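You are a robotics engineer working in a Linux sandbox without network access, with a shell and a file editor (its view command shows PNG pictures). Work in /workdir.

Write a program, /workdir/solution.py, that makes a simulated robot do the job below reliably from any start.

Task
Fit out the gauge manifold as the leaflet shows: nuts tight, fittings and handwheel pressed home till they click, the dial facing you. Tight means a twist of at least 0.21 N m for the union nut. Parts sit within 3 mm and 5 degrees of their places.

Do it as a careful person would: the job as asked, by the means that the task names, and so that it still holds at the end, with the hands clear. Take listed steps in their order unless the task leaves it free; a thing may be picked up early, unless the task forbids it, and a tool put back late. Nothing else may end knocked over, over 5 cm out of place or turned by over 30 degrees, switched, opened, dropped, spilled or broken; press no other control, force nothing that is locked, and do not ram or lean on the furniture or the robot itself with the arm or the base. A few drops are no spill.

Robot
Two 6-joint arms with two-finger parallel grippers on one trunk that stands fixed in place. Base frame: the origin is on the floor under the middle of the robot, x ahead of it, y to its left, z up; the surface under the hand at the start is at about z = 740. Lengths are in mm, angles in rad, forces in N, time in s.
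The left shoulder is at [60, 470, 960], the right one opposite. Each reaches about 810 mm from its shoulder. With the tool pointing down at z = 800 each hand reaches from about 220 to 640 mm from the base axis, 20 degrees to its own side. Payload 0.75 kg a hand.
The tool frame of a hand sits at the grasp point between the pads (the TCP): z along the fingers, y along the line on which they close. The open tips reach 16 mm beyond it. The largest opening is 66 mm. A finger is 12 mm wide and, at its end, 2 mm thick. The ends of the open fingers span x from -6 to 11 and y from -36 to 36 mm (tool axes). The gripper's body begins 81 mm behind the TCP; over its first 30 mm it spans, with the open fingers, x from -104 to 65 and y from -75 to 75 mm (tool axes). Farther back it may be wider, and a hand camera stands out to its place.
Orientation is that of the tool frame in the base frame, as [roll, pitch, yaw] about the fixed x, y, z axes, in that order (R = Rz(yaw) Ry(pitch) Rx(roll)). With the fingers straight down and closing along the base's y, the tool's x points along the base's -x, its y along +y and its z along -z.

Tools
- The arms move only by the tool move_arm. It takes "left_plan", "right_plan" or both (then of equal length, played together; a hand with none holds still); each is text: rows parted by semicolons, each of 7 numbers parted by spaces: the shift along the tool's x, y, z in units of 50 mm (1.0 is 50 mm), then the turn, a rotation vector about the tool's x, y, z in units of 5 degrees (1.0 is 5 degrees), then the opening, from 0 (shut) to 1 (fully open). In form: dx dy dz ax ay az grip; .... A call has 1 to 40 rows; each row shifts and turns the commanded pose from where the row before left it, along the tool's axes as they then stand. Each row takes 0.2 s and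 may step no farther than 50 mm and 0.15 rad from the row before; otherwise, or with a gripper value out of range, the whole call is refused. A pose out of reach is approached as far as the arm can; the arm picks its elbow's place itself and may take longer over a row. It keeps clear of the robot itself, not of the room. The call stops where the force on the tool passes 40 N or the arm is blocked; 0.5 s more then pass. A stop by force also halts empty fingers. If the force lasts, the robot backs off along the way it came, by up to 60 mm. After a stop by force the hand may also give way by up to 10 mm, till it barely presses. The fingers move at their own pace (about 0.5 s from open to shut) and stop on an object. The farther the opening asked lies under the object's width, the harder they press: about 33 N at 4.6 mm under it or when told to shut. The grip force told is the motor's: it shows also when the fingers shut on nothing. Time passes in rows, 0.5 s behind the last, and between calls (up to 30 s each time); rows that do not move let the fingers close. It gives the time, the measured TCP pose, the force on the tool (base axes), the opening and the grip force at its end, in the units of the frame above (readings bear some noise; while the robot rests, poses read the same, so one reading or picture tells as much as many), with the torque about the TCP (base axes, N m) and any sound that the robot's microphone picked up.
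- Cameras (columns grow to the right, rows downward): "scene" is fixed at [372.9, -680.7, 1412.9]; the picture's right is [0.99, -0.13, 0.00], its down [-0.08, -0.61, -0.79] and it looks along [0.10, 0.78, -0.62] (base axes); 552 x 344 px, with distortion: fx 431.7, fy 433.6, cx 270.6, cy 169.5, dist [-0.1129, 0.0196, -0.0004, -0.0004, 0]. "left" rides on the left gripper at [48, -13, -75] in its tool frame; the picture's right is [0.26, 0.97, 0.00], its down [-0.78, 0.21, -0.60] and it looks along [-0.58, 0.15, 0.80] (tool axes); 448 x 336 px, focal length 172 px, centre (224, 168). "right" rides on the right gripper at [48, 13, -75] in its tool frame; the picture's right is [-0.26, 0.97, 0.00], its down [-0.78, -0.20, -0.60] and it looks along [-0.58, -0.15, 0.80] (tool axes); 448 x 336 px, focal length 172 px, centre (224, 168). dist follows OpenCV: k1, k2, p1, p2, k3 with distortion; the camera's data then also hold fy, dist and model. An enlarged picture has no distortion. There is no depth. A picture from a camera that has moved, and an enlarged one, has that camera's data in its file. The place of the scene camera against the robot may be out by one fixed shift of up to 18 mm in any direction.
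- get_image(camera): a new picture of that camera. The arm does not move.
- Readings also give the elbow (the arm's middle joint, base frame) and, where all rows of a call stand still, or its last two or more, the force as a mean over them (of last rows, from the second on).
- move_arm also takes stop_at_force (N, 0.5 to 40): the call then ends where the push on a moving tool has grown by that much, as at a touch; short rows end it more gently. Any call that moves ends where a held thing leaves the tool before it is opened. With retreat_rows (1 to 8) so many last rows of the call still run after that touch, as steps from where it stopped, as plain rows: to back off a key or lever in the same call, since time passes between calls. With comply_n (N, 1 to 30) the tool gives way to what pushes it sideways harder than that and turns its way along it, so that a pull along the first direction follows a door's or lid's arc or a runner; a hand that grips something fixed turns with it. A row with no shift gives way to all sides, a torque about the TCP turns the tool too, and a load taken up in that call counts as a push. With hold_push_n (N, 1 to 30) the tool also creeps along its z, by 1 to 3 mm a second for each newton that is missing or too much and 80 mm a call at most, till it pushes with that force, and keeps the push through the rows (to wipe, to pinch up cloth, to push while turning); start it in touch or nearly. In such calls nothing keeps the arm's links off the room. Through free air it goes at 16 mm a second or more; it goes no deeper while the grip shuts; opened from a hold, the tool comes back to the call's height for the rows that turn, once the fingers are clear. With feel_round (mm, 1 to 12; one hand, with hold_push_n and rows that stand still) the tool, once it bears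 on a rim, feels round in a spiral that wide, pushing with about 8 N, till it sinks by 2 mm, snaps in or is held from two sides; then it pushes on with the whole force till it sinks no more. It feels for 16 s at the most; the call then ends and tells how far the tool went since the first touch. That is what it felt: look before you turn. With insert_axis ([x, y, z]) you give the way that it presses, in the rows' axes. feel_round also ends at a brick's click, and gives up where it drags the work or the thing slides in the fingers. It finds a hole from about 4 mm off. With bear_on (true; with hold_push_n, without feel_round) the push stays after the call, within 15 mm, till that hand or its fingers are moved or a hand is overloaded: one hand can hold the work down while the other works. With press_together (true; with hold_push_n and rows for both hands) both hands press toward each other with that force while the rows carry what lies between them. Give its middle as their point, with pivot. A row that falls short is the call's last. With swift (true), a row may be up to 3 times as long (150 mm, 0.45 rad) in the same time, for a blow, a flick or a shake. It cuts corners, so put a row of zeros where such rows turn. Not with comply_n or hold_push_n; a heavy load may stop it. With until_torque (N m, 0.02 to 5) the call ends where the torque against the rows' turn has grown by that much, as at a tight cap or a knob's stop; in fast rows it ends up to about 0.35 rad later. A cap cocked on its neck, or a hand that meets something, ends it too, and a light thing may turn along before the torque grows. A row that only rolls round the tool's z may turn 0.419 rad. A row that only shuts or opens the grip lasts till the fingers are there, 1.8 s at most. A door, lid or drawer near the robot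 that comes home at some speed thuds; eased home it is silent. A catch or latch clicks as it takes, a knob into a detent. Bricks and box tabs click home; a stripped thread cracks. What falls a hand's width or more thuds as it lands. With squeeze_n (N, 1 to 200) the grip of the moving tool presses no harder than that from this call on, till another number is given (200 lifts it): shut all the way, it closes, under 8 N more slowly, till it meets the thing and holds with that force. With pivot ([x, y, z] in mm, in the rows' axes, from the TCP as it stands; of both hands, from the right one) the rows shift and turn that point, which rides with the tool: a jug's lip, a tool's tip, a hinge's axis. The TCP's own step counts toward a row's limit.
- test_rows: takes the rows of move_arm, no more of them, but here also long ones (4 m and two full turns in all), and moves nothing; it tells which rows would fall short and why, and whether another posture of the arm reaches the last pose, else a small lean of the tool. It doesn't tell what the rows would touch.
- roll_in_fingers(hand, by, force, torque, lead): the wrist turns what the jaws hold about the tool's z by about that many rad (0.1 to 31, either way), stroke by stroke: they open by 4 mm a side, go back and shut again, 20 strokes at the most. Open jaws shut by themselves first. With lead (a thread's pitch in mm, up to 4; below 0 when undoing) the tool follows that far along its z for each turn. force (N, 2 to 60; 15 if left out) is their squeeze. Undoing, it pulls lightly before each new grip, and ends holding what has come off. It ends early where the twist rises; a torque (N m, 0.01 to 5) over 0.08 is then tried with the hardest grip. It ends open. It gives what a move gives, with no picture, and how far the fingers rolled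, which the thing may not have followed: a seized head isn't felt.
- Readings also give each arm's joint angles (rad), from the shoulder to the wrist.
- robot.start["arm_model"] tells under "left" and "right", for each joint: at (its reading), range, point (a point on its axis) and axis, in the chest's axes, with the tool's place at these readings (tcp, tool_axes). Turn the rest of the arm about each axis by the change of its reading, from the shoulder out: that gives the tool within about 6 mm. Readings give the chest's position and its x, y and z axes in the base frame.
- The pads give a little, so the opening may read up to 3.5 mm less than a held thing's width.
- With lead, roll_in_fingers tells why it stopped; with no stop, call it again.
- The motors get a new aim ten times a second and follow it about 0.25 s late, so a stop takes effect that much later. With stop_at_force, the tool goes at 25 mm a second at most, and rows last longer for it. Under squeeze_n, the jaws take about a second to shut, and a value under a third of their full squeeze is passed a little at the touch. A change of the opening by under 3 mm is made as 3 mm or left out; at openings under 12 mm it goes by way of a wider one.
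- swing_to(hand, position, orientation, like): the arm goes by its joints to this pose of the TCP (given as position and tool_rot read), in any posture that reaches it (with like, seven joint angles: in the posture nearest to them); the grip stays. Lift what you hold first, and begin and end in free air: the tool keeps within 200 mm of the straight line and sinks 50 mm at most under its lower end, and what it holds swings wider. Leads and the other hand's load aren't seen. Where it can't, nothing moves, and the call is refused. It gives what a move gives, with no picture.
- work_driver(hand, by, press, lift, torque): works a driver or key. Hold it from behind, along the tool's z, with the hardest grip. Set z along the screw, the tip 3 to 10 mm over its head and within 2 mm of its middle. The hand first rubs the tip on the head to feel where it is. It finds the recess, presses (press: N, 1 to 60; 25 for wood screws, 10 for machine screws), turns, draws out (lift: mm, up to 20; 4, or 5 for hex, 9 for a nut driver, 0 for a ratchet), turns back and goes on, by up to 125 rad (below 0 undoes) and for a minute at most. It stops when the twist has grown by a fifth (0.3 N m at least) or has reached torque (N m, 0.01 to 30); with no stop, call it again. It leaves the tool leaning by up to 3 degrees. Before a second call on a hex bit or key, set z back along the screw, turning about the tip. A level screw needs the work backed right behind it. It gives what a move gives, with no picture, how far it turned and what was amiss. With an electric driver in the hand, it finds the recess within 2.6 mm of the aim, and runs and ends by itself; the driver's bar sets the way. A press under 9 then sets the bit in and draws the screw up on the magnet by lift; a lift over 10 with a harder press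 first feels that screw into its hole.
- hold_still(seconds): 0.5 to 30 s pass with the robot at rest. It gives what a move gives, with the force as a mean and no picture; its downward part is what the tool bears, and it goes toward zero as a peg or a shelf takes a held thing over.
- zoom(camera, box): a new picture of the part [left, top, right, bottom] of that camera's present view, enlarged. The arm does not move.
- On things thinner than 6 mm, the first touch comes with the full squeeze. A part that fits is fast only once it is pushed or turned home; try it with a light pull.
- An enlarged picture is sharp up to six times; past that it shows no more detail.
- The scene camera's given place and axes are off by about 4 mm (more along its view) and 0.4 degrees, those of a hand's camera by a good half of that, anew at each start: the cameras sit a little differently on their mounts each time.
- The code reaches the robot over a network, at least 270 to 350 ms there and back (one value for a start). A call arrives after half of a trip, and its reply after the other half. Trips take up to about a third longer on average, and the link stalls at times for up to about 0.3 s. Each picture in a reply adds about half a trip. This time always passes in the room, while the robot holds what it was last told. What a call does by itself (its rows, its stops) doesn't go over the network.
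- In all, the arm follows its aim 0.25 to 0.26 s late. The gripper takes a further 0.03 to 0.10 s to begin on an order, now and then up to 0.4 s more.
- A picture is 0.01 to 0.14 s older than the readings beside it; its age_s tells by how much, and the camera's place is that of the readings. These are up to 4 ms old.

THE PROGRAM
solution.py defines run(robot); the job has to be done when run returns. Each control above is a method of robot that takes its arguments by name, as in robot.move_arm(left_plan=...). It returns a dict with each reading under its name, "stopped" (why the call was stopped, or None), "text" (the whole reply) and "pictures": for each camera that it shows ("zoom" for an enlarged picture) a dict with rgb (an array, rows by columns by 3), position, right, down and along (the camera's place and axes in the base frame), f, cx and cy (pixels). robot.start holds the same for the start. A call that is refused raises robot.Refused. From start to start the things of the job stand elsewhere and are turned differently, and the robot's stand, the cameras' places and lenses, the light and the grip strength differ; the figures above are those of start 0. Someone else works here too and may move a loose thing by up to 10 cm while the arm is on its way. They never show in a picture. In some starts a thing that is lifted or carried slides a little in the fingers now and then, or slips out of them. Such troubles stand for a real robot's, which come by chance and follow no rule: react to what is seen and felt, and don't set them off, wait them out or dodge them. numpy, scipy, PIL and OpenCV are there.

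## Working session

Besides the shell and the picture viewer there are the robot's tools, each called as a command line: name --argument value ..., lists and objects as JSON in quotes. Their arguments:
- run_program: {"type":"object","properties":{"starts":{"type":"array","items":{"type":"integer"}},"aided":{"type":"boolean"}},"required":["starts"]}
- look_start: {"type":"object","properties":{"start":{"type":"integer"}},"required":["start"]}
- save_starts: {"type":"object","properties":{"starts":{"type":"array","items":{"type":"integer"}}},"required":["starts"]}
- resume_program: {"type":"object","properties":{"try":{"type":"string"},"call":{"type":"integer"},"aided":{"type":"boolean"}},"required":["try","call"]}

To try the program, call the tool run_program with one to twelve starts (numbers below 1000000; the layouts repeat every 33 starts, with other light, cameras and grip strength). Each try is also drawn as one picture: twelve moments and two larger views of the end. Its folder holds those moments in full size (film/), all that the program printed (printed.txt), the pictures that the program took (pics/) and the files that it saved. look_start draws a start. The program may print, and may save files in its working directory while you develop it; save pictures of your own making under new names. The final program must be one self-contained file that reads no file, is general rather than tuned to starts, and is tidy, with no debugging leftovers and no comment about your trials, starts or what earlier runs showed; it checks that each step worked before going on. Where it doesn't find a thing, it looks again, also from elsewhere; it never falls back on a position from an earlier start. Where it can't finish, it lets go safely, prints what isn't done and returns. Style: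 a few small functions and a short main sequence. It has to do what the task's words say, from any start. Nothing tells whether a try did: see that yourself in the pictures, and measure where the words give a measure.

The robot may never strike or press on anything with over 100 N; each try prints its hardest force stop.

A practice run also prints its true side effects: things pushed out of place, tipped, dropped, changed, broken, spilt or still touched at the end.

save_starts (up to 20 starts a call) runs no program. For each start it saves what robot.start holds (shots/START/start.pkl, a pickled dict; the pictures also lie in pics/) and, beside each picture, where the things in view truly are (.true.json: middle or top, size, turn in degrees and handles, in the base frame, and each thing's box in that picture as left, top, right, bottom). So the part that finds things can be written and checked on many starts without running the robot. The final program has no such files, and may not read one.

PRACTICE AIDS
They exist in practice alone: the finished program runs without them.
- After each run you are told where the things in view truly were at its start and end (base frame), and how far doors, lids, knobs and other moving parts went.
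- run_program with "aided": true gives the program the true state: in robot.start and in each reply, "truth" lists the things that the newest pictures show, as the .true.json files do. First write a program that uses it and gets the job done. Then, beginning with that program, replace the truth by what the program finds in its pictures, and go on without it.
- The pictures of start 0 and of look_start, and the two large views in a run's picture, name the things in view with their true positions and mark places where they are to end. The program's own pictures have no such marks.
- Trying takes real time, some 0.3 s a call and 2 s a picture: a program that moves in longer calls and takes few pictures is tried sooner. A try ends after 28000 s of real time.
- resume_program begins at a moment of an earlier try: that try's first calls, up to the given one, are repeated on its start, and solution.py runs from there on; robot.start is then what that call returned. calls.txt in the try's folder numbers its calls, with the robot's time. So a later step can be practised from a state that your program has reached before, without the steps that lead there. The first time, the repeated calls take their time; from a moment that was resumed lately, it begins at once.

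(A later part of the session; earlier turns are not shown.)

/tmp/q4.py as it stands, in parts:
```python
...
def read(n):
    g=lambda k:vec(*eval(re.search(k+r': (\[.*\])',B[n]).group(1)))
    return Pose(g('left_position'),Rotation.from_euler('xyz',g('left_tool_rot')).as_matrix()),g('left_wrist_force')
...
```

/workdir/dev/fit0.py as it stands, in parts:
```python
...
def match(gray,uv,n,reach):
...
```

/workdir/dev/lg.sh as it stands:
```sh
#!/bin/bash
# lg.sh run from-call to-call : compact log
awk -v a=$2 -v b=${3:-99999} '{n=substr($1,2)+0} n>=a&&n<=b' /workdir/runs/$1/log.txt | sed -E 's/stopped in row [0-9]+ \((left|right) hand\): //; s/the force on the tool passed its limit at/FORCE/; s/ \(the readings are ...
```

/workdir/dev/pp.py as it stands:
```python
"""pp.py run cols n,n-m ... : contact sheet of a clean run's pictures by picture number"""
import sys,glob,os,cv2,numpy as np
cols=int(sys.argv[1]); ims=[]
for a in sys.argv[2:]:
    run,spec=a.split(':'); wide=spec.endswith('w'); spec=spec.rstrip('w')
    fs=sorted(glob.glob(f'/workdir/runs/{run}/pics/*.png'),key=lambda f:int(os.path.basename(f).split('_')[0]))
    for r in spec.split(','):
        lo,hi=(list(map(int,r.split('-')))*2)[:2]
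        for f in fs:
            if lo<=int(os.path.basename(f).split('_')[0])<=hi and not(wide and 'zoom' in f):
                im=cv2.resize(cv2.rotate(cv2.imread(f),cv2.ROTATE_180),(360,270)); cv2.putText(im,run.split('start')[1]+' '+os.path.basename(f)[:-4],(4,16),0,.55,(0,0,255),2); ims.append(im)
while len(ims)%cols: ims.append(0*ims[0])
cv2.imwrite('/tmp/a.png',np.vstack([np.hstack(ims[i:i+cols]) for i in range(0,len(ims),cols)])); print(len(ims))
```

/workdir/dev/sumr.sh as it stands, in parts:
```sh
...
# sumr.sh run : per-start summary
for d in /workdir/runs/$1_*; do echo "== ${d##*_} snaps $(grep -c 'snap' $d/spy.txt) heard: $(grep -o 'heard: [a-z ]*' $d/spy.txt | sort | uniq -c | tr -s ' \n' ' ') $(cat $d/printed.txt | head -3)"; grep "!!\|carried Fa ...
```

View /tmp/b.png

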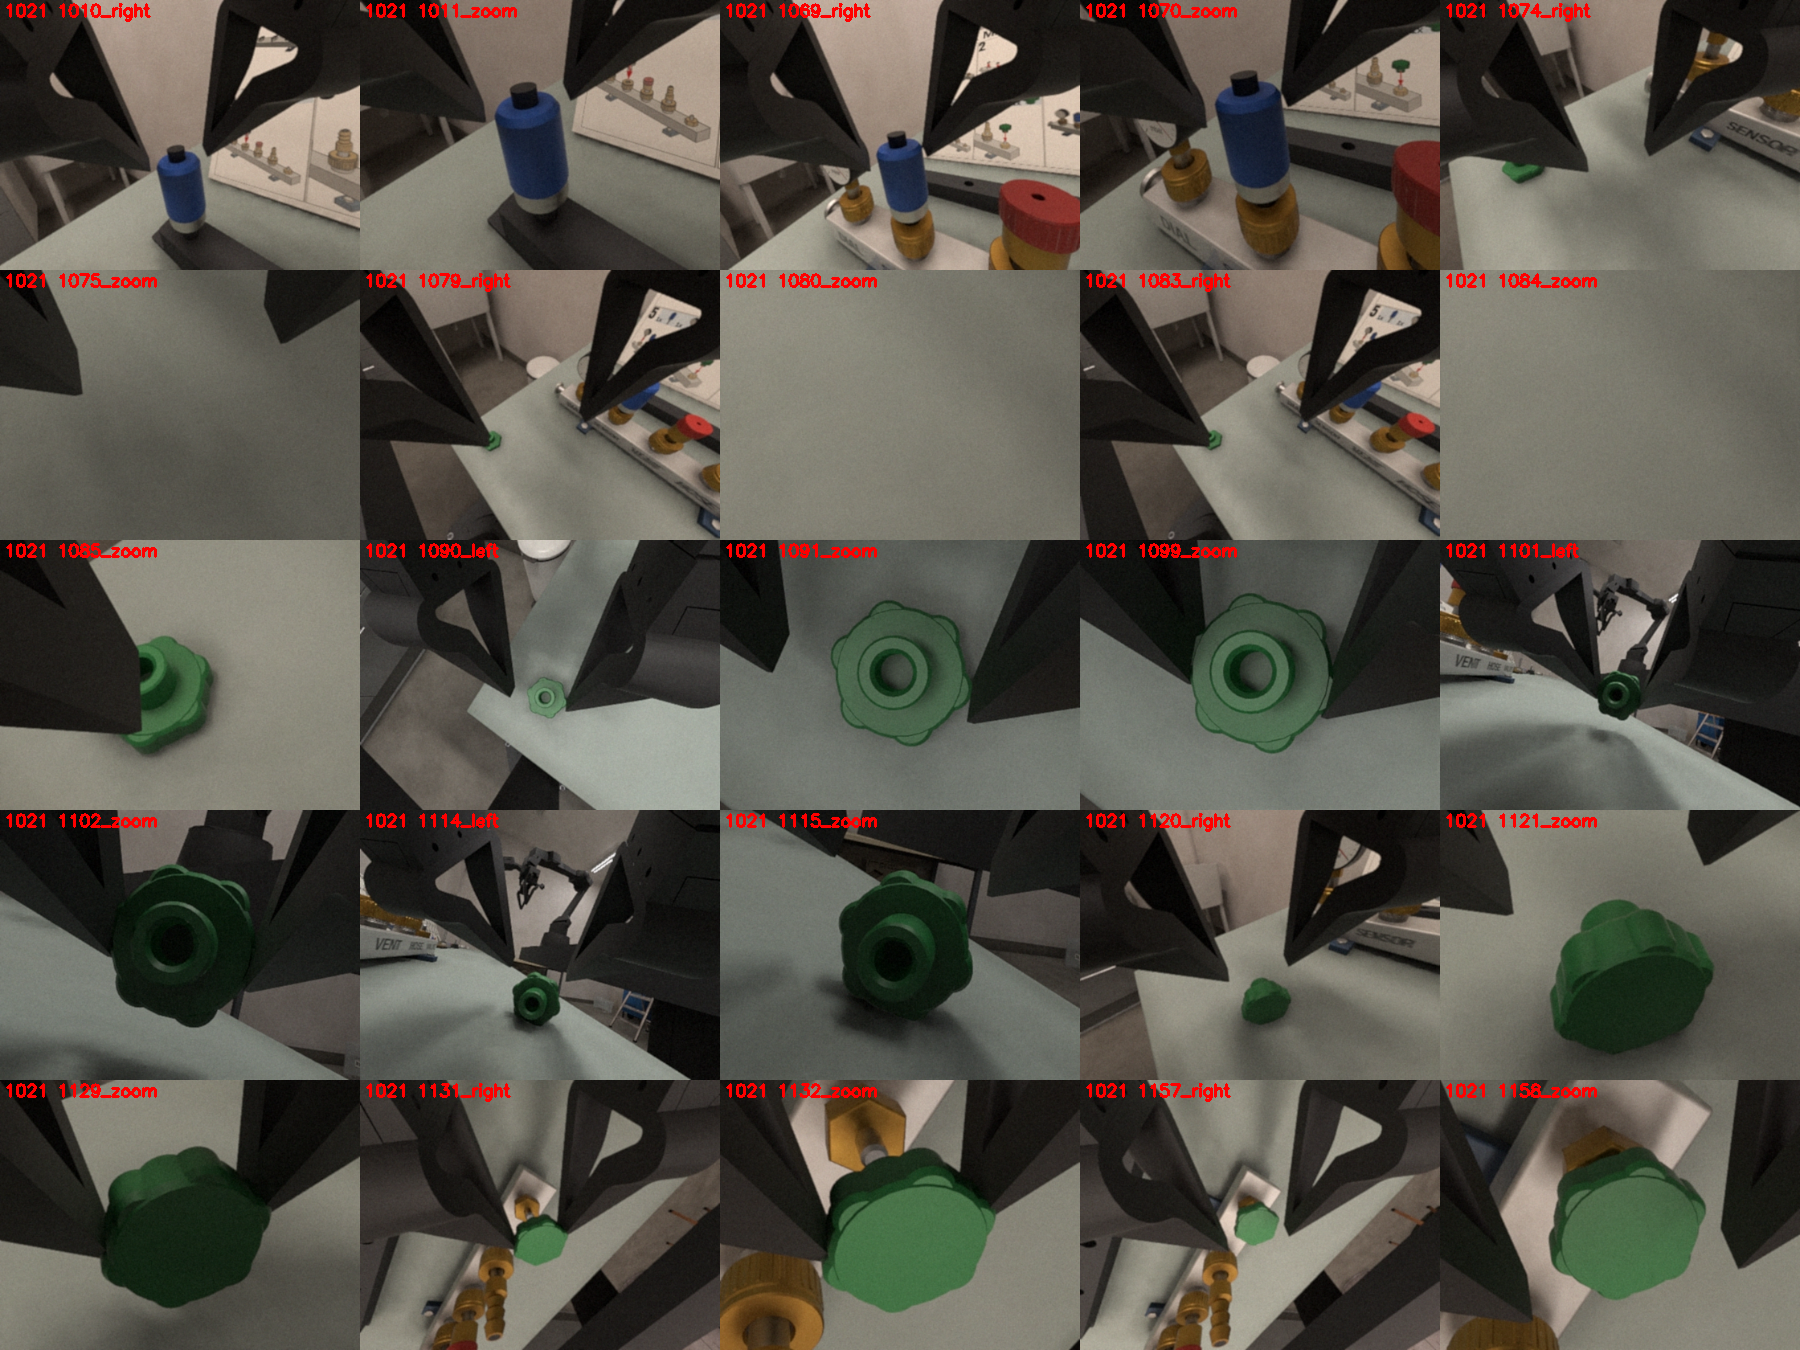

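View /tmp/a.png

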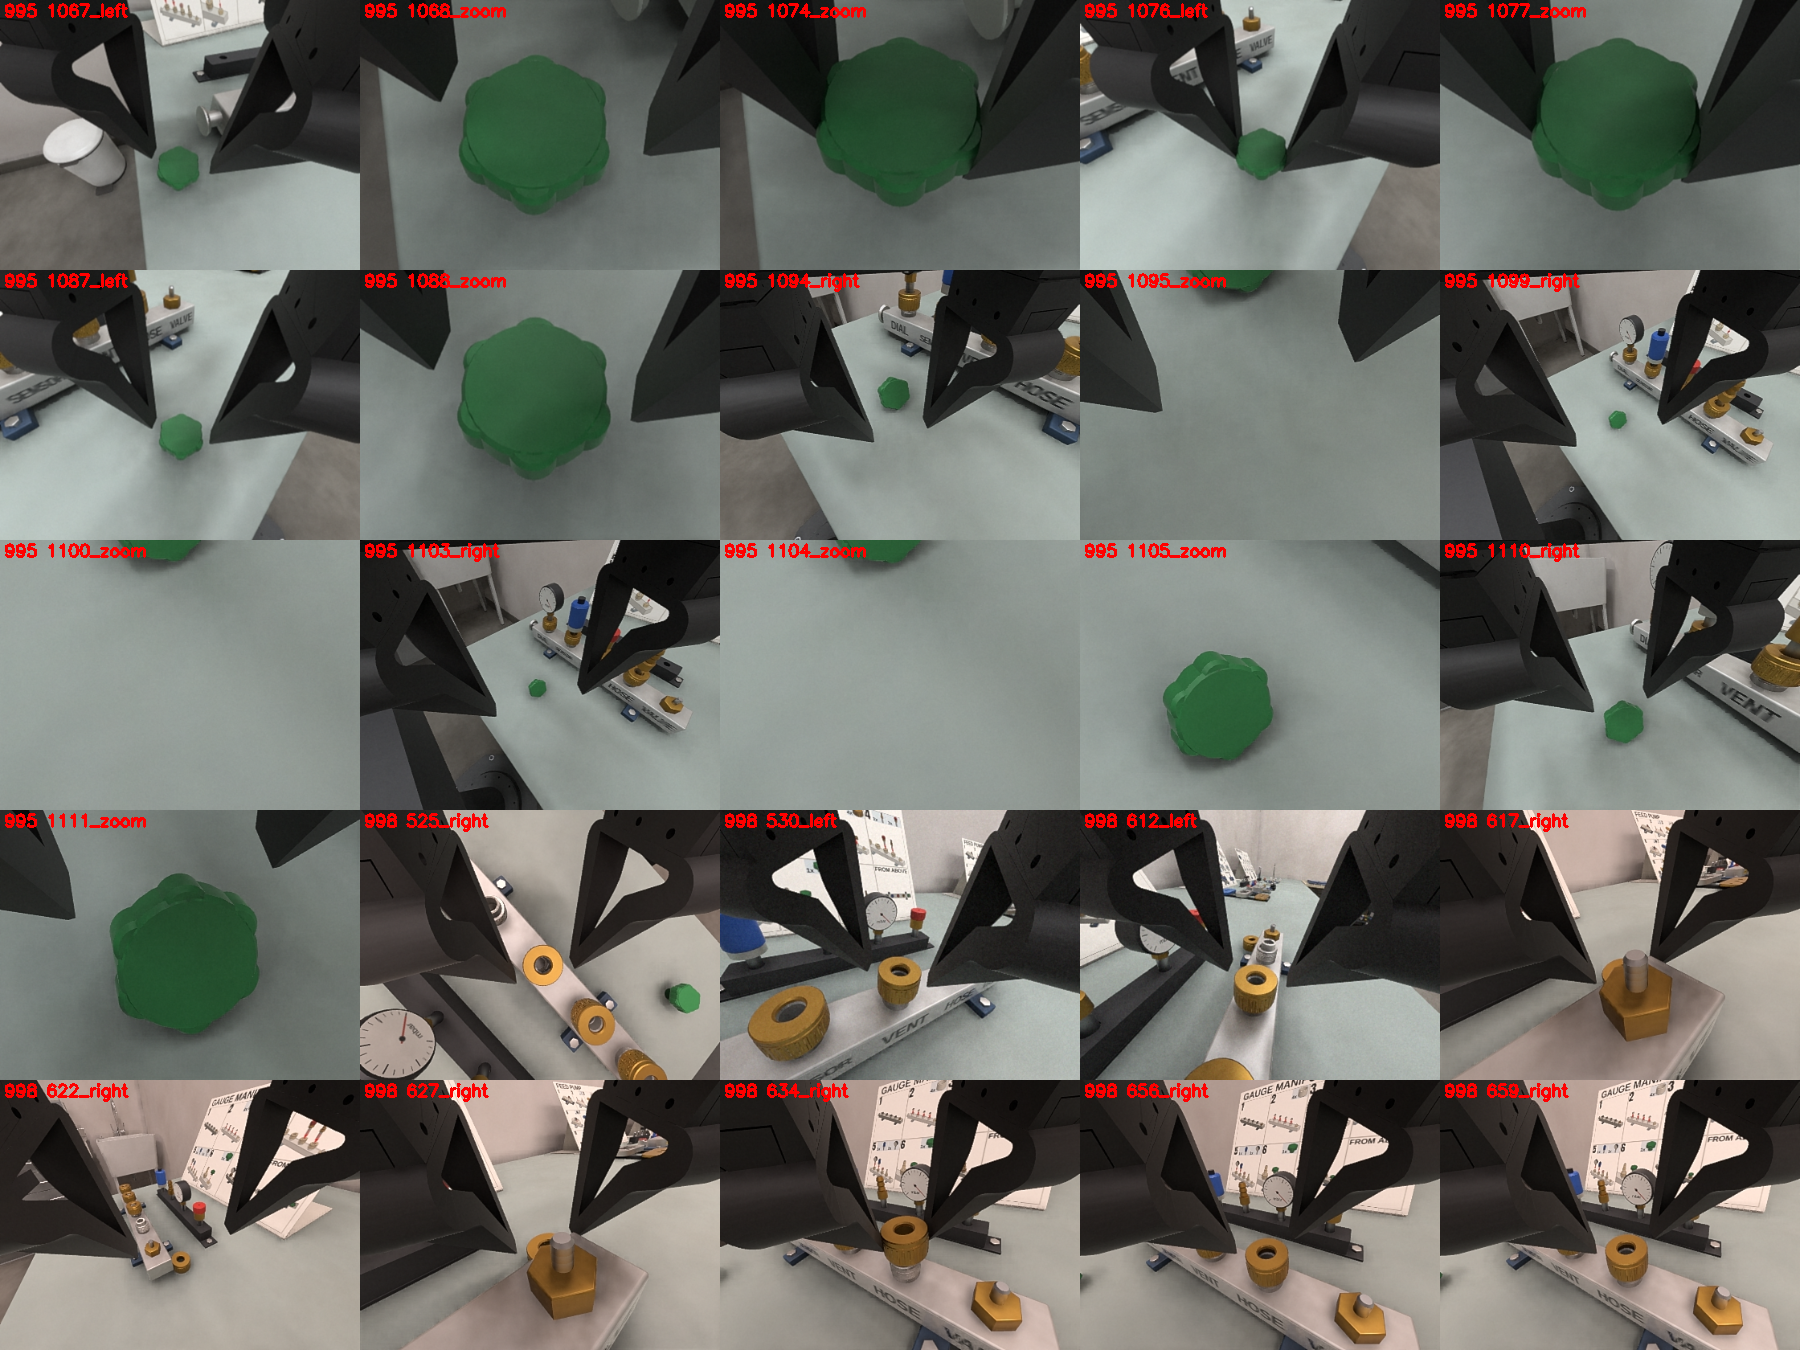

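```bash
cd /workdir/dev; grep -E 'searched|handwheel|CARRY dial' ../runs/042_start31/log.txt | cut -c1-220; echo; for s in 64 97; do grep -E 'searched|look handwheel|CARRY dial' ../runs/042_start$s/log.txt | cut -c1-200; done; echo; grep -h -E 'not where it was|has shifted' ../runs/0{33,35,36,37,42}_*/log.txt | sed 's/^#[0-9]* //' | sort | uniq -c; grep -H -E '^#[0-9]+ spot .* handwheel .*tilt ([1-9][0-9]+) ' ../runs/0{33,35,36,37,42}_*/log.txt | cut -c1-200 | head -20
```

```text
#31 spot [-76.4,45.5] nut n140 s0.73 [-70.9,43.0,1.0] tilt 0 missing ['ferrule', 'nut', 'handwheel']
#32 spot [169.5,19.9] nut n160 s0.83 [162.7,14.4,2.6] tilt 0 missing ['ferrule', 'nut', 'handwheel']
#33 spot [-32.1,175.0] ferrule n103 s0.90 [-36.0,178.1,1.4] tilt 0 missing ['ferrule', 'nut', 'handwheel']
#34 spot [37.6,-13.1] ferrule n77 s0.65 [38.6,-12.7,0.0] tilt 0 missing ['ferrule', 'nut', 'handwheel']
#35 spot [-109.9,117.6] handwheel n62 s0.82 [-120.5,120.4,0.5] tilt 0 missing ['ferrule', 'nut']
#36 spot [227.2,17.0] handwheel n92 s0.49 [219.2,22.8,0.0] tilt 0 missing ['ferrule', 'nut']
#37 spot [-69.5,238.9] handwheel n20 s0.22 [-53.4,246.5,0.0] tilt 0 missing ['ferrule', 'nut']
#38 spot [216.4,139.9] handwheel n58 s0.31 [220.6,125.4,0.0] tilt 0 missing ['ferrule', 'nut']
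#39 spot [204.8,-269.1] handwheel n29 s0.40 [212.8,-250.5,0.0] tilt 0 missing ['ferrule', 'nut']
#49 searched v110,-110 d110,-40 h110,30 s110,100 n-71,43 n163,14 f-36,178 h-120,120 n-186,122 n-179,-115 f-162,73 f-96,-54 f36,-15 missing []
#596 CARRY dial [110.0,-40.0,4.0] tilt 0 right cost 142 cant 4 tool 44/46 reach 491/411 to [-174.0,61.6,11.0]
#903 CARRY dial [-171.5,60.1,11.0] tilt 90 right cost 72 cant 1 tool 46/44 reach 411/549 to [0.0,120.0,38.0]
#1043 STEP 12 handwheel None real 1719s
#1043 CARRY handwheel [-120.5,120.4,0.5] tilt 0 right cost 8 cant 0 tool 6/6 reach 546/448 to [0.0,-140.0,49.5]
#1048 look handwheel n4 s0.02 False at [-118.5,120.0,0.6] moved [2.0,-0.4,0.1] tilt 0.3 
#1053 look handwheel n0 s0.00 False at [-120.5,120.4,0.5] moved [0.0,0.0,0.0] tilt 0.3 
#1053 !! Upset the handwheel is not where it was
#1057 look handwheel n0 s0.00 False at [-120.5,120.4,0.5] moved [0.0,0.0,0.0] tilt 0.3 
#1058 spot [-120.2,53.4] handwheel n101 s0.55 [-122.3,29.2,7.5] tilt 60 missing ['handwheel']
#1059 spot [-142.4,29.9] handwheel n114 s0.62 [-122.0,29.5,7.6] tilt 61 missing []
#1059 searched h-122,29 missing []
#1059 CARRY handwheel [-122.0,29.5,7.6] tilt 61 right cost 35 cant -5 tool 35/26 reach 541/375 to [0.0,-140.0,49.5]
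#1065 look handwheel n90 s0.52 False at [-122.6,29.0,7.9] moved [-0.6,-0.5,0.3] tilt 61.8 
#1070 look handwheel n110 s0.61 True at [-122.8,29.3,7.5] moved [-0.8,-0.2,-0.1] tilt 59.6 
#1080 hand handwheel n70 s0.65 moved(tool) [10.3,-4.1,1.4] [17.7,47.7,11.7] w 30.4
#1083 hand handwheel n72 s0.67 moved(tool) [-0.0,0.0,-0.6] [8.0,-2.4,16.1] w 30.4
#1111 look handwheel n129 s0.78 True at [0.2,-140.1,49.3] moved [0.2,-0.1,-0.2] tilt 1.6 

#45 searched v110,-110 d110,-40 h110,30 s110,100 n-71,43 n162,14 f-36,177 f38,-13 h-120,120 n-187,121 n-179,-115 f-163,73 f-97,-53 missing []
#529 CARRY dial [110.0,-40.0,4.0] tilt 0 right cost 142 cant 4 tool 44/46 reach 491/411 to [-174.0,61.6,11.0]
#587 searched v110,-110 d-171,61 h110,30 s110,100 h-120,120 n172,62 missing []
#841 CARRY dial [-171.0,61.1,10.8] tilt 90 right cost 71 cant 1 tool 46/44 reach 409/549 to [0.0,120.0,38.0]
#994 look handwheel n141 s0.82 True at [-120.6,117.7,0.1] moved [-0.6,-2.3,-0.5] tilt 0.7 
#1035 look handwheel n137 s0.79 True at [-0.3,-140.2,49.4] moved [-0.3,-0.2,-0.1] tilt 0.7 
#46 searched v110,-110 d110,-40 h110,30 s110,100 n-71,43 n161,13 f-37,175 f36,-14 h-121,118 n-187,122 n-179,-115 f-163,73 f-97,-53 missing []
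#566 CARRY dial [110.0,-40.0,4.0] tilt 0 right cost 141 cant 4 tool 44/46 reach 490/405 to [-174.0,51.6,11.0]
#850 CARRY dial [-171.9,52.0,11.0] tilt 90 right cost 72 cant 0 tool 46/44 reach 404/549 to [0.0,120.0,38.0]
#1013 look handwheel n138 s0.81 True at [-120.7,118.3,0.2] moved [0.6,0.3,-0.1] tilt 0.6 
#1058 look handwheel n139 s0.81 True at [-0.6,-140.2,49.1] moved [-0.6,-0.2,-0.4] tilt 0.5 

      1 !! Upset the dial is not where it was
      3 !! Upset the ferrule has shifted
     11 !! Upset the ferrule is not where it was
      1 !! Upset the handwheel has shifted
      2 !! Upset the handwheel is not where it was
      6 !! Upset the nut has shifted
      3 !! Upset the nut is not where it was
      1 !! Upset the sensor has shifted
      4 !! Upset the vent is not where it was
../runs/033_start5/log.txt:#1051 spot [-183.5,-70.7] handwheel n163 s0.92 [-183.0,-68.4,24.8] tilt 180 missing []
../runs/042_start31/log.txt:#1058 spot [-120.2,53.4] handwheel n101 s0.55 [-122.3,29.2,7.5] tilt 60 missing ['handwheel']
../runs/042_start31/log.txt:#1059 spot [-142.4,29.9] handwheel n114 s0.62 [-122.0,29.5,7.6] tilt 61 missing []
```

```bash
cd /workdir/runs; for d in 033_* 035_* 036_* 037_* 042_*; do [ -f $d/spy.txt ] && grep -h -o 'stopped in row [0-9]* ([a-z]* hand): [a-z ]*[0-9.]* N[ m]*' $d/spy.txt | sed -E 's/row [0-9]+ \([a-z]+ hand\)//' | sed "s/^/$d /"; done | sort | uniq -c | head -40; grep -h 'stopped' 042_*/spy.txt | grep -v '^>>' | cut -c1-150 | sed -E 's/row [0-9]+//' | sort | uniq -c | sort -rn | head; grep -h 'stops so' 042_start200/spy.txt | sort | uniq -c
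```

```text
      2 033_start8 stopped in : the force on the tool passed its limit at 40 N 
     16 035_start34 stopped in : the force on the tool passed its limit at 40 N 
      2 035_start34 stopped in : the force on the tool passed its limit at 43 N 
      2 035_start44 stopped in : the force on the tool passed its limit at 40 N 
      2 035_start49 stopped in : the force on the tool passed its limit at 53 N 
      2 036_start78 stopped in : the force on the tool passed its limit at 40 N 
      2 036_start82 stopped in : the force on the tool passed its limit at 40 N 
      2 037_start105 stopped in : the force on the tool passed its limit at 48 N 
      4 037_start99 stopped in : the force on the tool passed its limit at 40 N 
      2 042_start200 stopped in : the force on the tool passed its limit at 40 N 
      1 stopped in  (left hand): the force on the tool passed its limit at 40 N (the readings are from after the stop); the commanded pose is now the mea
    571 stops so far: 1, the hardest at 40 N
```

```bash
cd /workdir/dev; python3 pp.py 5 043_start998:923-996 043_start1002:930-950; sed -n 866,932p ../runs/043_start998/calls.txt | awk '{printf "%s:%.1f%s ",$1,$2-t,substr($4,1,1); t=$2}'; echo; ./lg.sh 035_start34 0 2000 | grep -B3 -A1 FORCE | cut -c1-260 | head -50; for r in 033_start8 035_start44 035_start49 036_start78 036_start82 037_start105 037_start99; do echo == $r; ./lg.sh $r 0 2000 | grep -B1 -A1 FORCE | cut -c1-250; done
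```

```text
15
866:1467.7m 867:0.3g 868:0.5z 869:2.1m 870:1.6m 871:1.3m 872:1.2m 873:1.6m 874:1.2m 875:1.2m 876:1.2m 877:1.2m 878:1.2m 879:1.2m 880:1.2m 881:1.8m 882:1.2m 883:1.2m 884:1.3m 885:1.1m 886:1.2m 887:1.2m 888:1.2m 889:1.9m 890:1.2m 891:1.1m 892:1.2m 893:1.1m 894:1.3m 895:1.7m 896:1.2m 897:1.3m 898:1.3m 899:1.3m 900:1.2m 901:1.2m 902:1.2m 903:1.2m 904:1.2m 905:1.2m 906:1.2m 907:1.2m 908:1.4m 909:1.6m 910:1.2m 911:1.2m 912:1.2s 913:2.2m 914:0.3g 915:0.5z 916:2.0m 917:1.6m 918:1.6m 919:1.2m 920:1.9m 921:1.3m 922:1.2m 923:1.2m 924:1.2m 925:1.2m 926:1.3m 927:1.2m 928:1.2m 929:1.6m 930:0.3z 931:5.8m 932:0.3g 
#1049 push False -1.3@0/0.5 -1.7@0/0.4 -1.6@1/0.5 -1.7@2/0.4 -1.7@3/0.4 -1.6@4/0.5 -1.5@5/0.4 -1.5@6/0.4 -1.5@7/0.5 -1.6@8/0.4
#1053 look dial n117 s0.86 True at [-0.4,120.0,36.1] moved [-0.4,-0.0,-1.9] tilt 0.5 yaw 0.7
#1053 PRESS left tool 6 reach 403
#1078 !! Upset FORCE 40 N
#1079 push False -0.3@0/0.4 -0.4@0/0.2 -0.3@1/0.7 -0.6@2/0.4 -0.6@3/0.4 -0.6@4/0.6 -0.6@5/0.5 -1.0@6/0.5 -1.0@6/0.5 -1.0@7/0.5 -0.9@9/0.6 -1.0@10/0.7 -1.1@12/0.6 -1.2@15/0.5 -1.0@18/0.7 -1.1@21/0.7 -1.1@26/0.7
--
#1099 push False -1.5@0/0.3 -1.7@0/0.0 -1.7@1/0.1 -1.7@2/0.1 -2.2@3/0.2 -2.4@3/0.1 -2.4@4/0.1 -2.6@5/0.2
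#1103 look dial n102 s0.87 True at [1.9,120.0,36.7] moved [1.9,0.0,-1.3] tilt 2.3 yaw 0.8
#1103 PRESS left tool 6 reach 403
#1129 !! Upset FORCE 40 N
#1130 push False -0.2@0/0.4 -0.6@0/0.9 -0.6@0/0.9 -0.6@1/0.8 -0.6@2/0.9 -0.6@3/0.8 -0.5@4/1.1 -0.4@5/0.5 -0.5@6/0.7 -0.5@7/0.7 -0.5@9/0.8 -0.6@10/0.8 -0.6@12/0.6 -0.8@15/0.7 -0.8@18/0.7 -0.8@21/0.7 -1.0@26/0.9
--
#1153 push False -1.5@0/0.1 -1.5@0/0.0 -1.6@1/0.1 -1.8@2/0.3 -1.8@3/0.4 -1.9@4/0.1 -2.0@5/0.7 -2.0@6/0.6 -2.2@7/0.6 -2.8@8/0.5
#1157 look dial n95 s0.71 True at [-0.7,120.0,36.4] moved [-0.7,-0.0,-1.6] tilt 0.7 yaw 0.5
#1157 PRESS left tool 6 reach 403
#1181 !! Upset FORCE 40 N
#1182 push False 0.3@0/0.5 -0.1@0/0.9 -0.3@1/1.1 -0.3@2/1.1 -0.6@3/0.9 -0.6@4/0.9 -0.6@5/1.1 -0.6@6/1.0 -0.7@7/0.9 -0.7@9/0.9 -0.8@10/0.8 -0.7@12/0.9 -0.8@15/0.7 -0.8@18/0.8 -0.8@21/0.9 -0.9@26/0.8
--
#1204 push False -1.6@0/0.7 -1.8@0/0.8 -1.8@1/1.1 -1.8@2/1.1 -1.8@3/1.2 -1.9@4/1.1 -1.9@5/1.0 -1.9@6/1.0 -1.9@7/0.8 -1.9@8/0.8
#1208 look dial n129 s0.92 True at [0.6,120.0,36.6] moved [0.6,-0.0,-1.4] tilt 0.6 yaw 0.5
#1208 PRESS left tool 6 reach 403
#1233 !! Upset FORCE 40 N
#1234 push False -0.1@0/0.3 -0.4@0/0.4 -0.3@1/0.3 -0.3@2/0.3 -0.3@3/0.3 -0.3@4/0.3 -0.4@5/0.2 -0.4@6/0.2 -0.4@7/0.1 -0.4@9/0.2 -0.4@10/0.2 -0.4@12/0.2 -0.4@15/0.1 -0.6@18/0.2 -0.6@21/0.3 -0.6@26/0.3
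--
#1406 CARRY sensor [109.6,100.1,2.9] tilt 0 left cost 4 cant -0 tool 0/0 reach 506/445 to [0.0,54.0,38.0]
#1411 look sensor n160 s0.86 True at [109.2,100.2,3.4] moved [-0.4,0.1,0.5] tilt 0.3 
#1425 settle 10 [-10.5,5.3,-18.8]
#1434 !! Upset FORCE 40 N
#1434 recover 
#1436 CARRY sensor [109.2,100.2,3.4] tilt 0 left cost 4 cant -0 tool 0/0 reach 507/444 to [0.0,54.0,38.0]
#1439 !! Upset FORCE 40 N
#1439 recover 
#1441 CARRY sensor [109.2,100.2,3.4] tilt 0 left cost 5 cant 0 tool 0/0 reach 506/444 to [0.0,54.0,38.0]
#1442 !! Upset FORCE 43 N
#1442 recover 
#1444 CARRY sensor [109.2,100.2,3.4] tilt 0 left cost 6 cant -0 tool 0/0 reach 506/443 to [0.0,54.0,38.0]
#1445 !! Upset FORCE 40 N
#1445 recover 
--
#1452 !! Upset the sensor has shifted
#1452 recover 
#1454 CARRY sensor [109.0,100.5,2.6] tilt 5 left cost 10 cant -5 tool 5/0 reach 525/445 to [0.0,54.0,38.0]
#1455 !! Upset FORCE 40 N
#1455 recover 
== 033_start8
#677 stroke right 90/90 False w 30.4 -7 -3 8 -7 -8 9 32 
#699 !! Upset FORCE 40 N
#699 recover 
== 035_start44
#150 settle 10 [0.7,-0.7,3.6]
#168 !! Upset FORCE 40 N
#169 push True 2.0@0/0.2 2.1@0/0.4 2.0@1/0.7 2.0@2/0.7 2.0@3/0.7 2.1@4/0.5 1.6@5/0.6 1.8@5/0.6 1.9@6/0.6 1.8@7/0.6 1.8@9/0.6 1.8@10/0.7 1.8@12/0.7 1.7@15/0.9 1.6@18/0.9 1.6@21/0.9 1.6@26/0.9
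== 035_start49
#696 stroke left 110/110 False w 30.8 -1 -4 5 7 5 -0 0 1 -2 
#716 !! Upset FORCE 53 N
#716 recover 
== 036_start78
#579 stroke right 80/80 False w 30.6 -7 5 -1 5 22 22 35 32 34 
#595 !! Upset FORCE 40 N
#595 recover 
== 036_start82
#208 hand ferrule n75 s0.90 moved(tool) [0.2,0.2,0.7] [-0.7,-0.3,0.3] w 15.1
#228 !! Upset FORCE 40 N
#229 push False 3.9@0/1.0 3.6@0/0.6 3.6@1/0.6 3.4@2/0.4 3.2@3/0.6 2.9@4/0.2 2.9@5/0.2 3.0@6/0.4 3.0@7/0.6 2.8@9/0.3 2.6@10/0.5 2.8@12/0.5 2.9@15/0.5 2.9@18/0.4 3.1@21/1.0
== 037_start105
#146 look ferrule n81 s0.81 True at [-28.5,24.0,1.2] moved [-0.9,-0.4,-0.0] tilt 0.1 
#156 !! Upset FORCE 48 N
#156 recover 
== 037_start99
#636 look nut n173 s0.91 True at [37.5,-20.9,2.0] moved [0.4,-1.2,0.8] tilt 0.6 
#651 !! Upset FORCE 40 N
#652 !! Upset FORCE 40 N
#654 hand nut n100 s0.62 moved(tool) [14.1,-4.0,2.8] [13.9,45.6,-0.4] w 30.4
```

View /tmp/a.png

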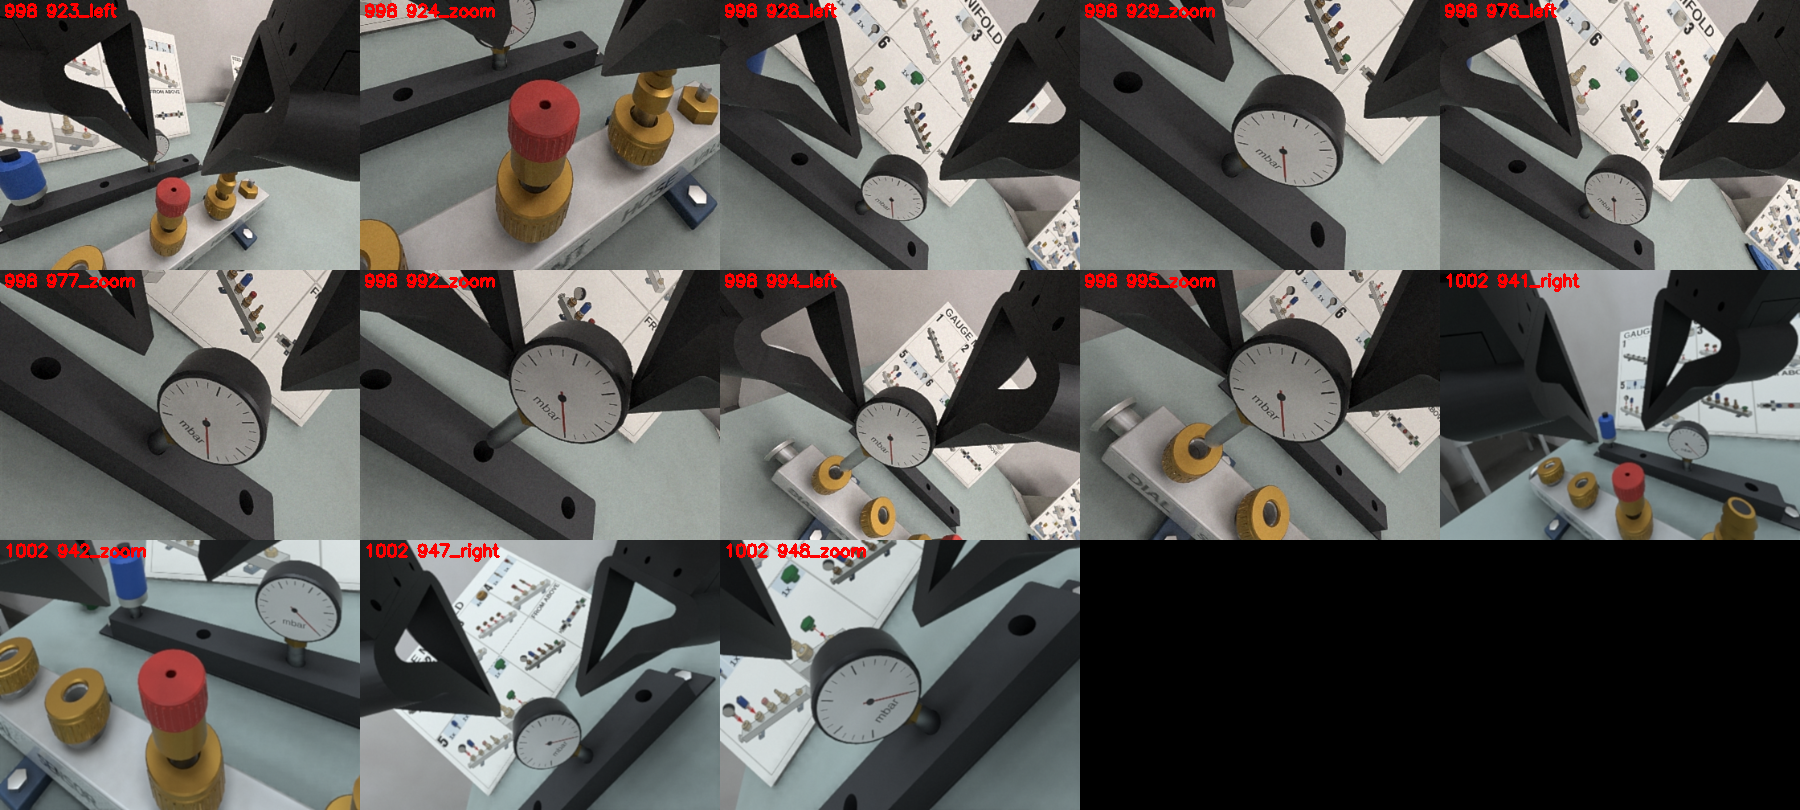

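```bash
cd /workdir/runs; python3 - <<'E'
import glob,re,collections
rows=[]
for f in sorted(glob.glob('0[34][0-9]_*/log.txt')):
    if int(f[:3])<33: continue
    last=None
    for l in open(f):
        if ' CARRY ' in l: last=l
        m=re.match(r'#\d+ (draw|recover) (.*@.*)',l)
        if m and last and '[110' in last.replace('[109','[110').replace('[111','[110')[:34]:
            st=[re.match(r'(-?[\d.]+)@(-?\d+)/([\d.]+)',x) for x in m[2].split()]; st=[x for x in st if x]
            pull=max(-float(x[2]) for x in st); c=last.split()
            rows.append((pull,len(st),f.split('/')[0],c[2],m[1],' '.join(c[6:]).split(' to ')[0],' '.join(x[0] for x in st[-9:])))
print(len(rows),collections.Counter((r[3],r[4]) for r in rows))
for r in sorted(rows,reverse=True)[:16]: print(r)
E
grep -l 'stuck in its hole' 0[34]*/log.txt
```

```text
327 Counter({('hose', 'draw'): 82, ('vent', 'draw'): 82, ('sensor', 'draw'): 82, ('dial', 'draw'): 81})
(12.0, 13, '036_start68', 'hose', 'draw', 'right cost 45 cant 0 tool 34/34 reach 569/417', '3.7@-6/1.5 4.7@-8/1.9 5.5@-9/2.2 6.2@-10/2.5 10.1@-12/4.7 20.6@-6/4.8 22.2@-3/1.5 21.9@-2/1.4 23.6@-3/0.5')
(10.0, 15, '042_start31', 'sensor', 'draw', 'right cost 52 cant 0 tool 38/38 reach 571/459', '5.9@-9/2.3 8.0@-10/3.7 14.9@-5/3.5 17.0@-3/1.9 17.3@-1/1.5 19.7@-3/1.5 20.2@-1/0.3 20.6@-3/0.2 23.8@-4/1.4')
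(9.0, 16, '033_start5', 'sensor', 'draw', 'left cost 27 tool 22/22 reach 551/510', '9.8@-4/0.3 11.0@-6/0.5 11.9@-8/0.5 16.6@-9/1.3 18.8@-4/1.2 19.7@-2/0.6 20.8@-4/0.5 23.9@-5/0.8 24.7@-3/2.4')
(9.0, 11, '036_start79', 'sensor', 'draw', 'left cost 27 cant 0 tool 22/22 reach 553/512', '2.4@-1/0.4 3.1@-2/0.5 4.5@-4/0.6 6.3@-5/0.5 7.6@-3/0.3 8.4@-4/0.4 9.2@-6/0.4 10.0@-7/0.7 24.5@-9/6.2')
(8.0, 23, '038_start137', 'sensor', 'draw', 'left cost 27 cant 0 tool 22/22 reach 551/510', '18.2@-3/0.4 18.0@-5/0.6 19.6@-6/0.1 19.9@-3/0.4 20.6@-5/0.4 22.4@-6/0.6 22.8@-3/0.9 23.7@-5/0.6 25.5@-6/1.0')
(8.0, 18, '038_start147', 'sensor', 'draw', 'left cost 40 cant 0 tool 32/32 reach 556/530', '12.0@-4/2.0 16.2@-6/2.1 17.0@-3/1.0 19.2@-4/1.5 19.6@-2/0.7 20.6@-4/0.8 22.5@-5/1.3 21.9@-3/0.8 25.1@-4/1.1')
(8.0, 17, '037_start117', 'dial', 'draw', 'right cost 40 cant 15 tool 24/24 reach 525/557', '13.7@-4/1.4 13.9@-2/1.5 14.2@-3/1.3 16.3@-5/2.8 16.9@-2/2.1 18.0@-4/2.2 19.4@-5/2.1 20.6@-7/2.4 32.4@-8/5.1')
(8.0, 17, '036_start76', 'sensor', 'draw', 'left cost 27 cant 0 tool 22/22 reach 553/512', '9.6@-6/0.4 13.9@-8/1.0 15.4@-4/1.2 17.0@-2/0.5 17.7@-1/0.2 21.1@-2/0.6 21.5@-1/0.2 23.9@-3/0.6 25.5@-1/1.7')
(8.0, 16, '039_start183', 'sensor', 'draw', 'right cost 46 cant 0 tool 38/38 reach 562/454', '8.9@-3/0.7 9.4@-4/0.6 10.9@-6/0.1 17.3@-8/3.8 20.7@-4/3.9 22.4@-2/1.8 21.7@-1/0.9 22.5@-2/0.8 24.7@-4/1.0')
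(8.0, 15, '038_start136', 'vent', 'draw', 'right cost 34 cant 0 tool 32/32 reach 545/540', '12.6@-4/2.3 13.7@-2/1.1 15.4@-3/1.0 17.3@-2/0.2 17.7@-1/0.4 17.9@-2/0.4 20.4@-4/0.7 22.1@-2/0.8 22.7@-1/0.8')
(8.0, 15, '038_start132', 'hose', 'draw', 'left cost 43 cant 0 tool 40/40 reach 540/542', '11.6@-4/3.3 13.0@-2/2.0 15.2@-3/1.6 17.7@-2/1.8 17.9@-1/1.1 19.7@-2/0.9 20.1@-1/0.9 22.7@-3/0.7 24.6@-1/0.8')
(8.0, 13, '037_start117', 'hose', 'draw', 'right cost 36 cant 0 tool 28/28 reach 558/399', '3.0@-6/0.9 8.3@-8/2.8 12.3@-4/3.3 12.7@-2/1.1 14.4@-3/1.2 15.1@-2/0.1 16.8@-3/0.2 17.1@-2/0.6 23.5@-3/1.4')
(8.0, 13, '035_start33', 'sensor', 'draw', 'left cost 27 cant 0 tool 22/22 reach 552/511', '4.9@-6/0.3 9.8@-8/1.9 12.8@-4/1.9 15.0@-2/1.1 18.1@-1/1.4 20.1@-0/1.4 20.1@-0/0.8 22.0@-2/0.4 24.0@-1/0.6')
(8.0, 13, '034_start19', 'vent', 'draw', 'right cost 38 cant 0 tool 36/36 reach 539/548', '3.4@-6/1.0 11.0@-8/2.9 13.9@-4/2.0 14.4@-2/0.6 15.5@-3/0.3 20.3@-5/0.9 22.8@-2/0.4 22.9@-1/0.6 24.6@-3/1.0')
(8.0, 12, '038_start146', 'sensor', 'draw', 'left cost 27 cant 0 tool 24/24 reach 550/501', '2.8@-4/0.3 3.6@-6/0.4 9.3@-8/1.8 12.5@-4/2.1 14.8@-2/1.6 15.4@-1/1.3 19.5@-2/1.7 21.7@-1/1.4 23.9@-1/0.6')
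(8.0, 10, '042_start200', 'hose', 'draw', 'right cost 45 cant 0 tool 34/34 reach 570/418', '0.6@-2/0.6 2.4@-3/0.2 2.9@-2/0.4 4.4@-3/0.2 5.5@-4/0.6 7.0@-6/1.0 15.0@-8/3.0 20.1@-4/2.5 24.3@-2/2.2')
```

```bash
cd /workdir && md5sum solution.py && wc -l solution.py && python3 -c "import ast;ast.parse(open('solution.py').read());print('parses')" && grep -n "open(\|np.load\|pickle\|imwrite\|imread\|truth\|\.save(" solution.py; grep -n "^import\|^from" solution.py; grep -n "print(" solution.py; ls /workdir; ls /workdir/*043* -d 2>/dev/null; find /workdir -maxdepth 2 -name '*043*' | head -20
```

```text
0b8e956e5442980ab6833ac1f1158e26  solution.py
1921 solution.py
parses
7:from contextlib import suppress
8:from dataclasses import dataclass
9:from functools import cache
10:from itertools import combinations, product
12:import cv2
13:import numpy as np
14:from scipy.ndimage import gaussian_filter1d
15:from scipy.spatial.transform import Rotation
1920:        print(f"Stopped: {reason}. Not done: {undone}")
dev
pics
runs
shots
solution.py
start0
/workdir/dev/src_043
/workdir/runs/043_start998
/workdir/runs/043_start1009
/workdir/runs/043_start1002
/workdir/runs/043_start995
/workdir/runs/043_start1017
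/workdir/runs/043_start1015
/workdir/runs/043_start1006
/workdir/runs/043_start1016
/workdir/runs/043_start32
/workdir/runs/043_start1013
/workdir/runs/043_start992
/workdir/runs/043_start1021
```

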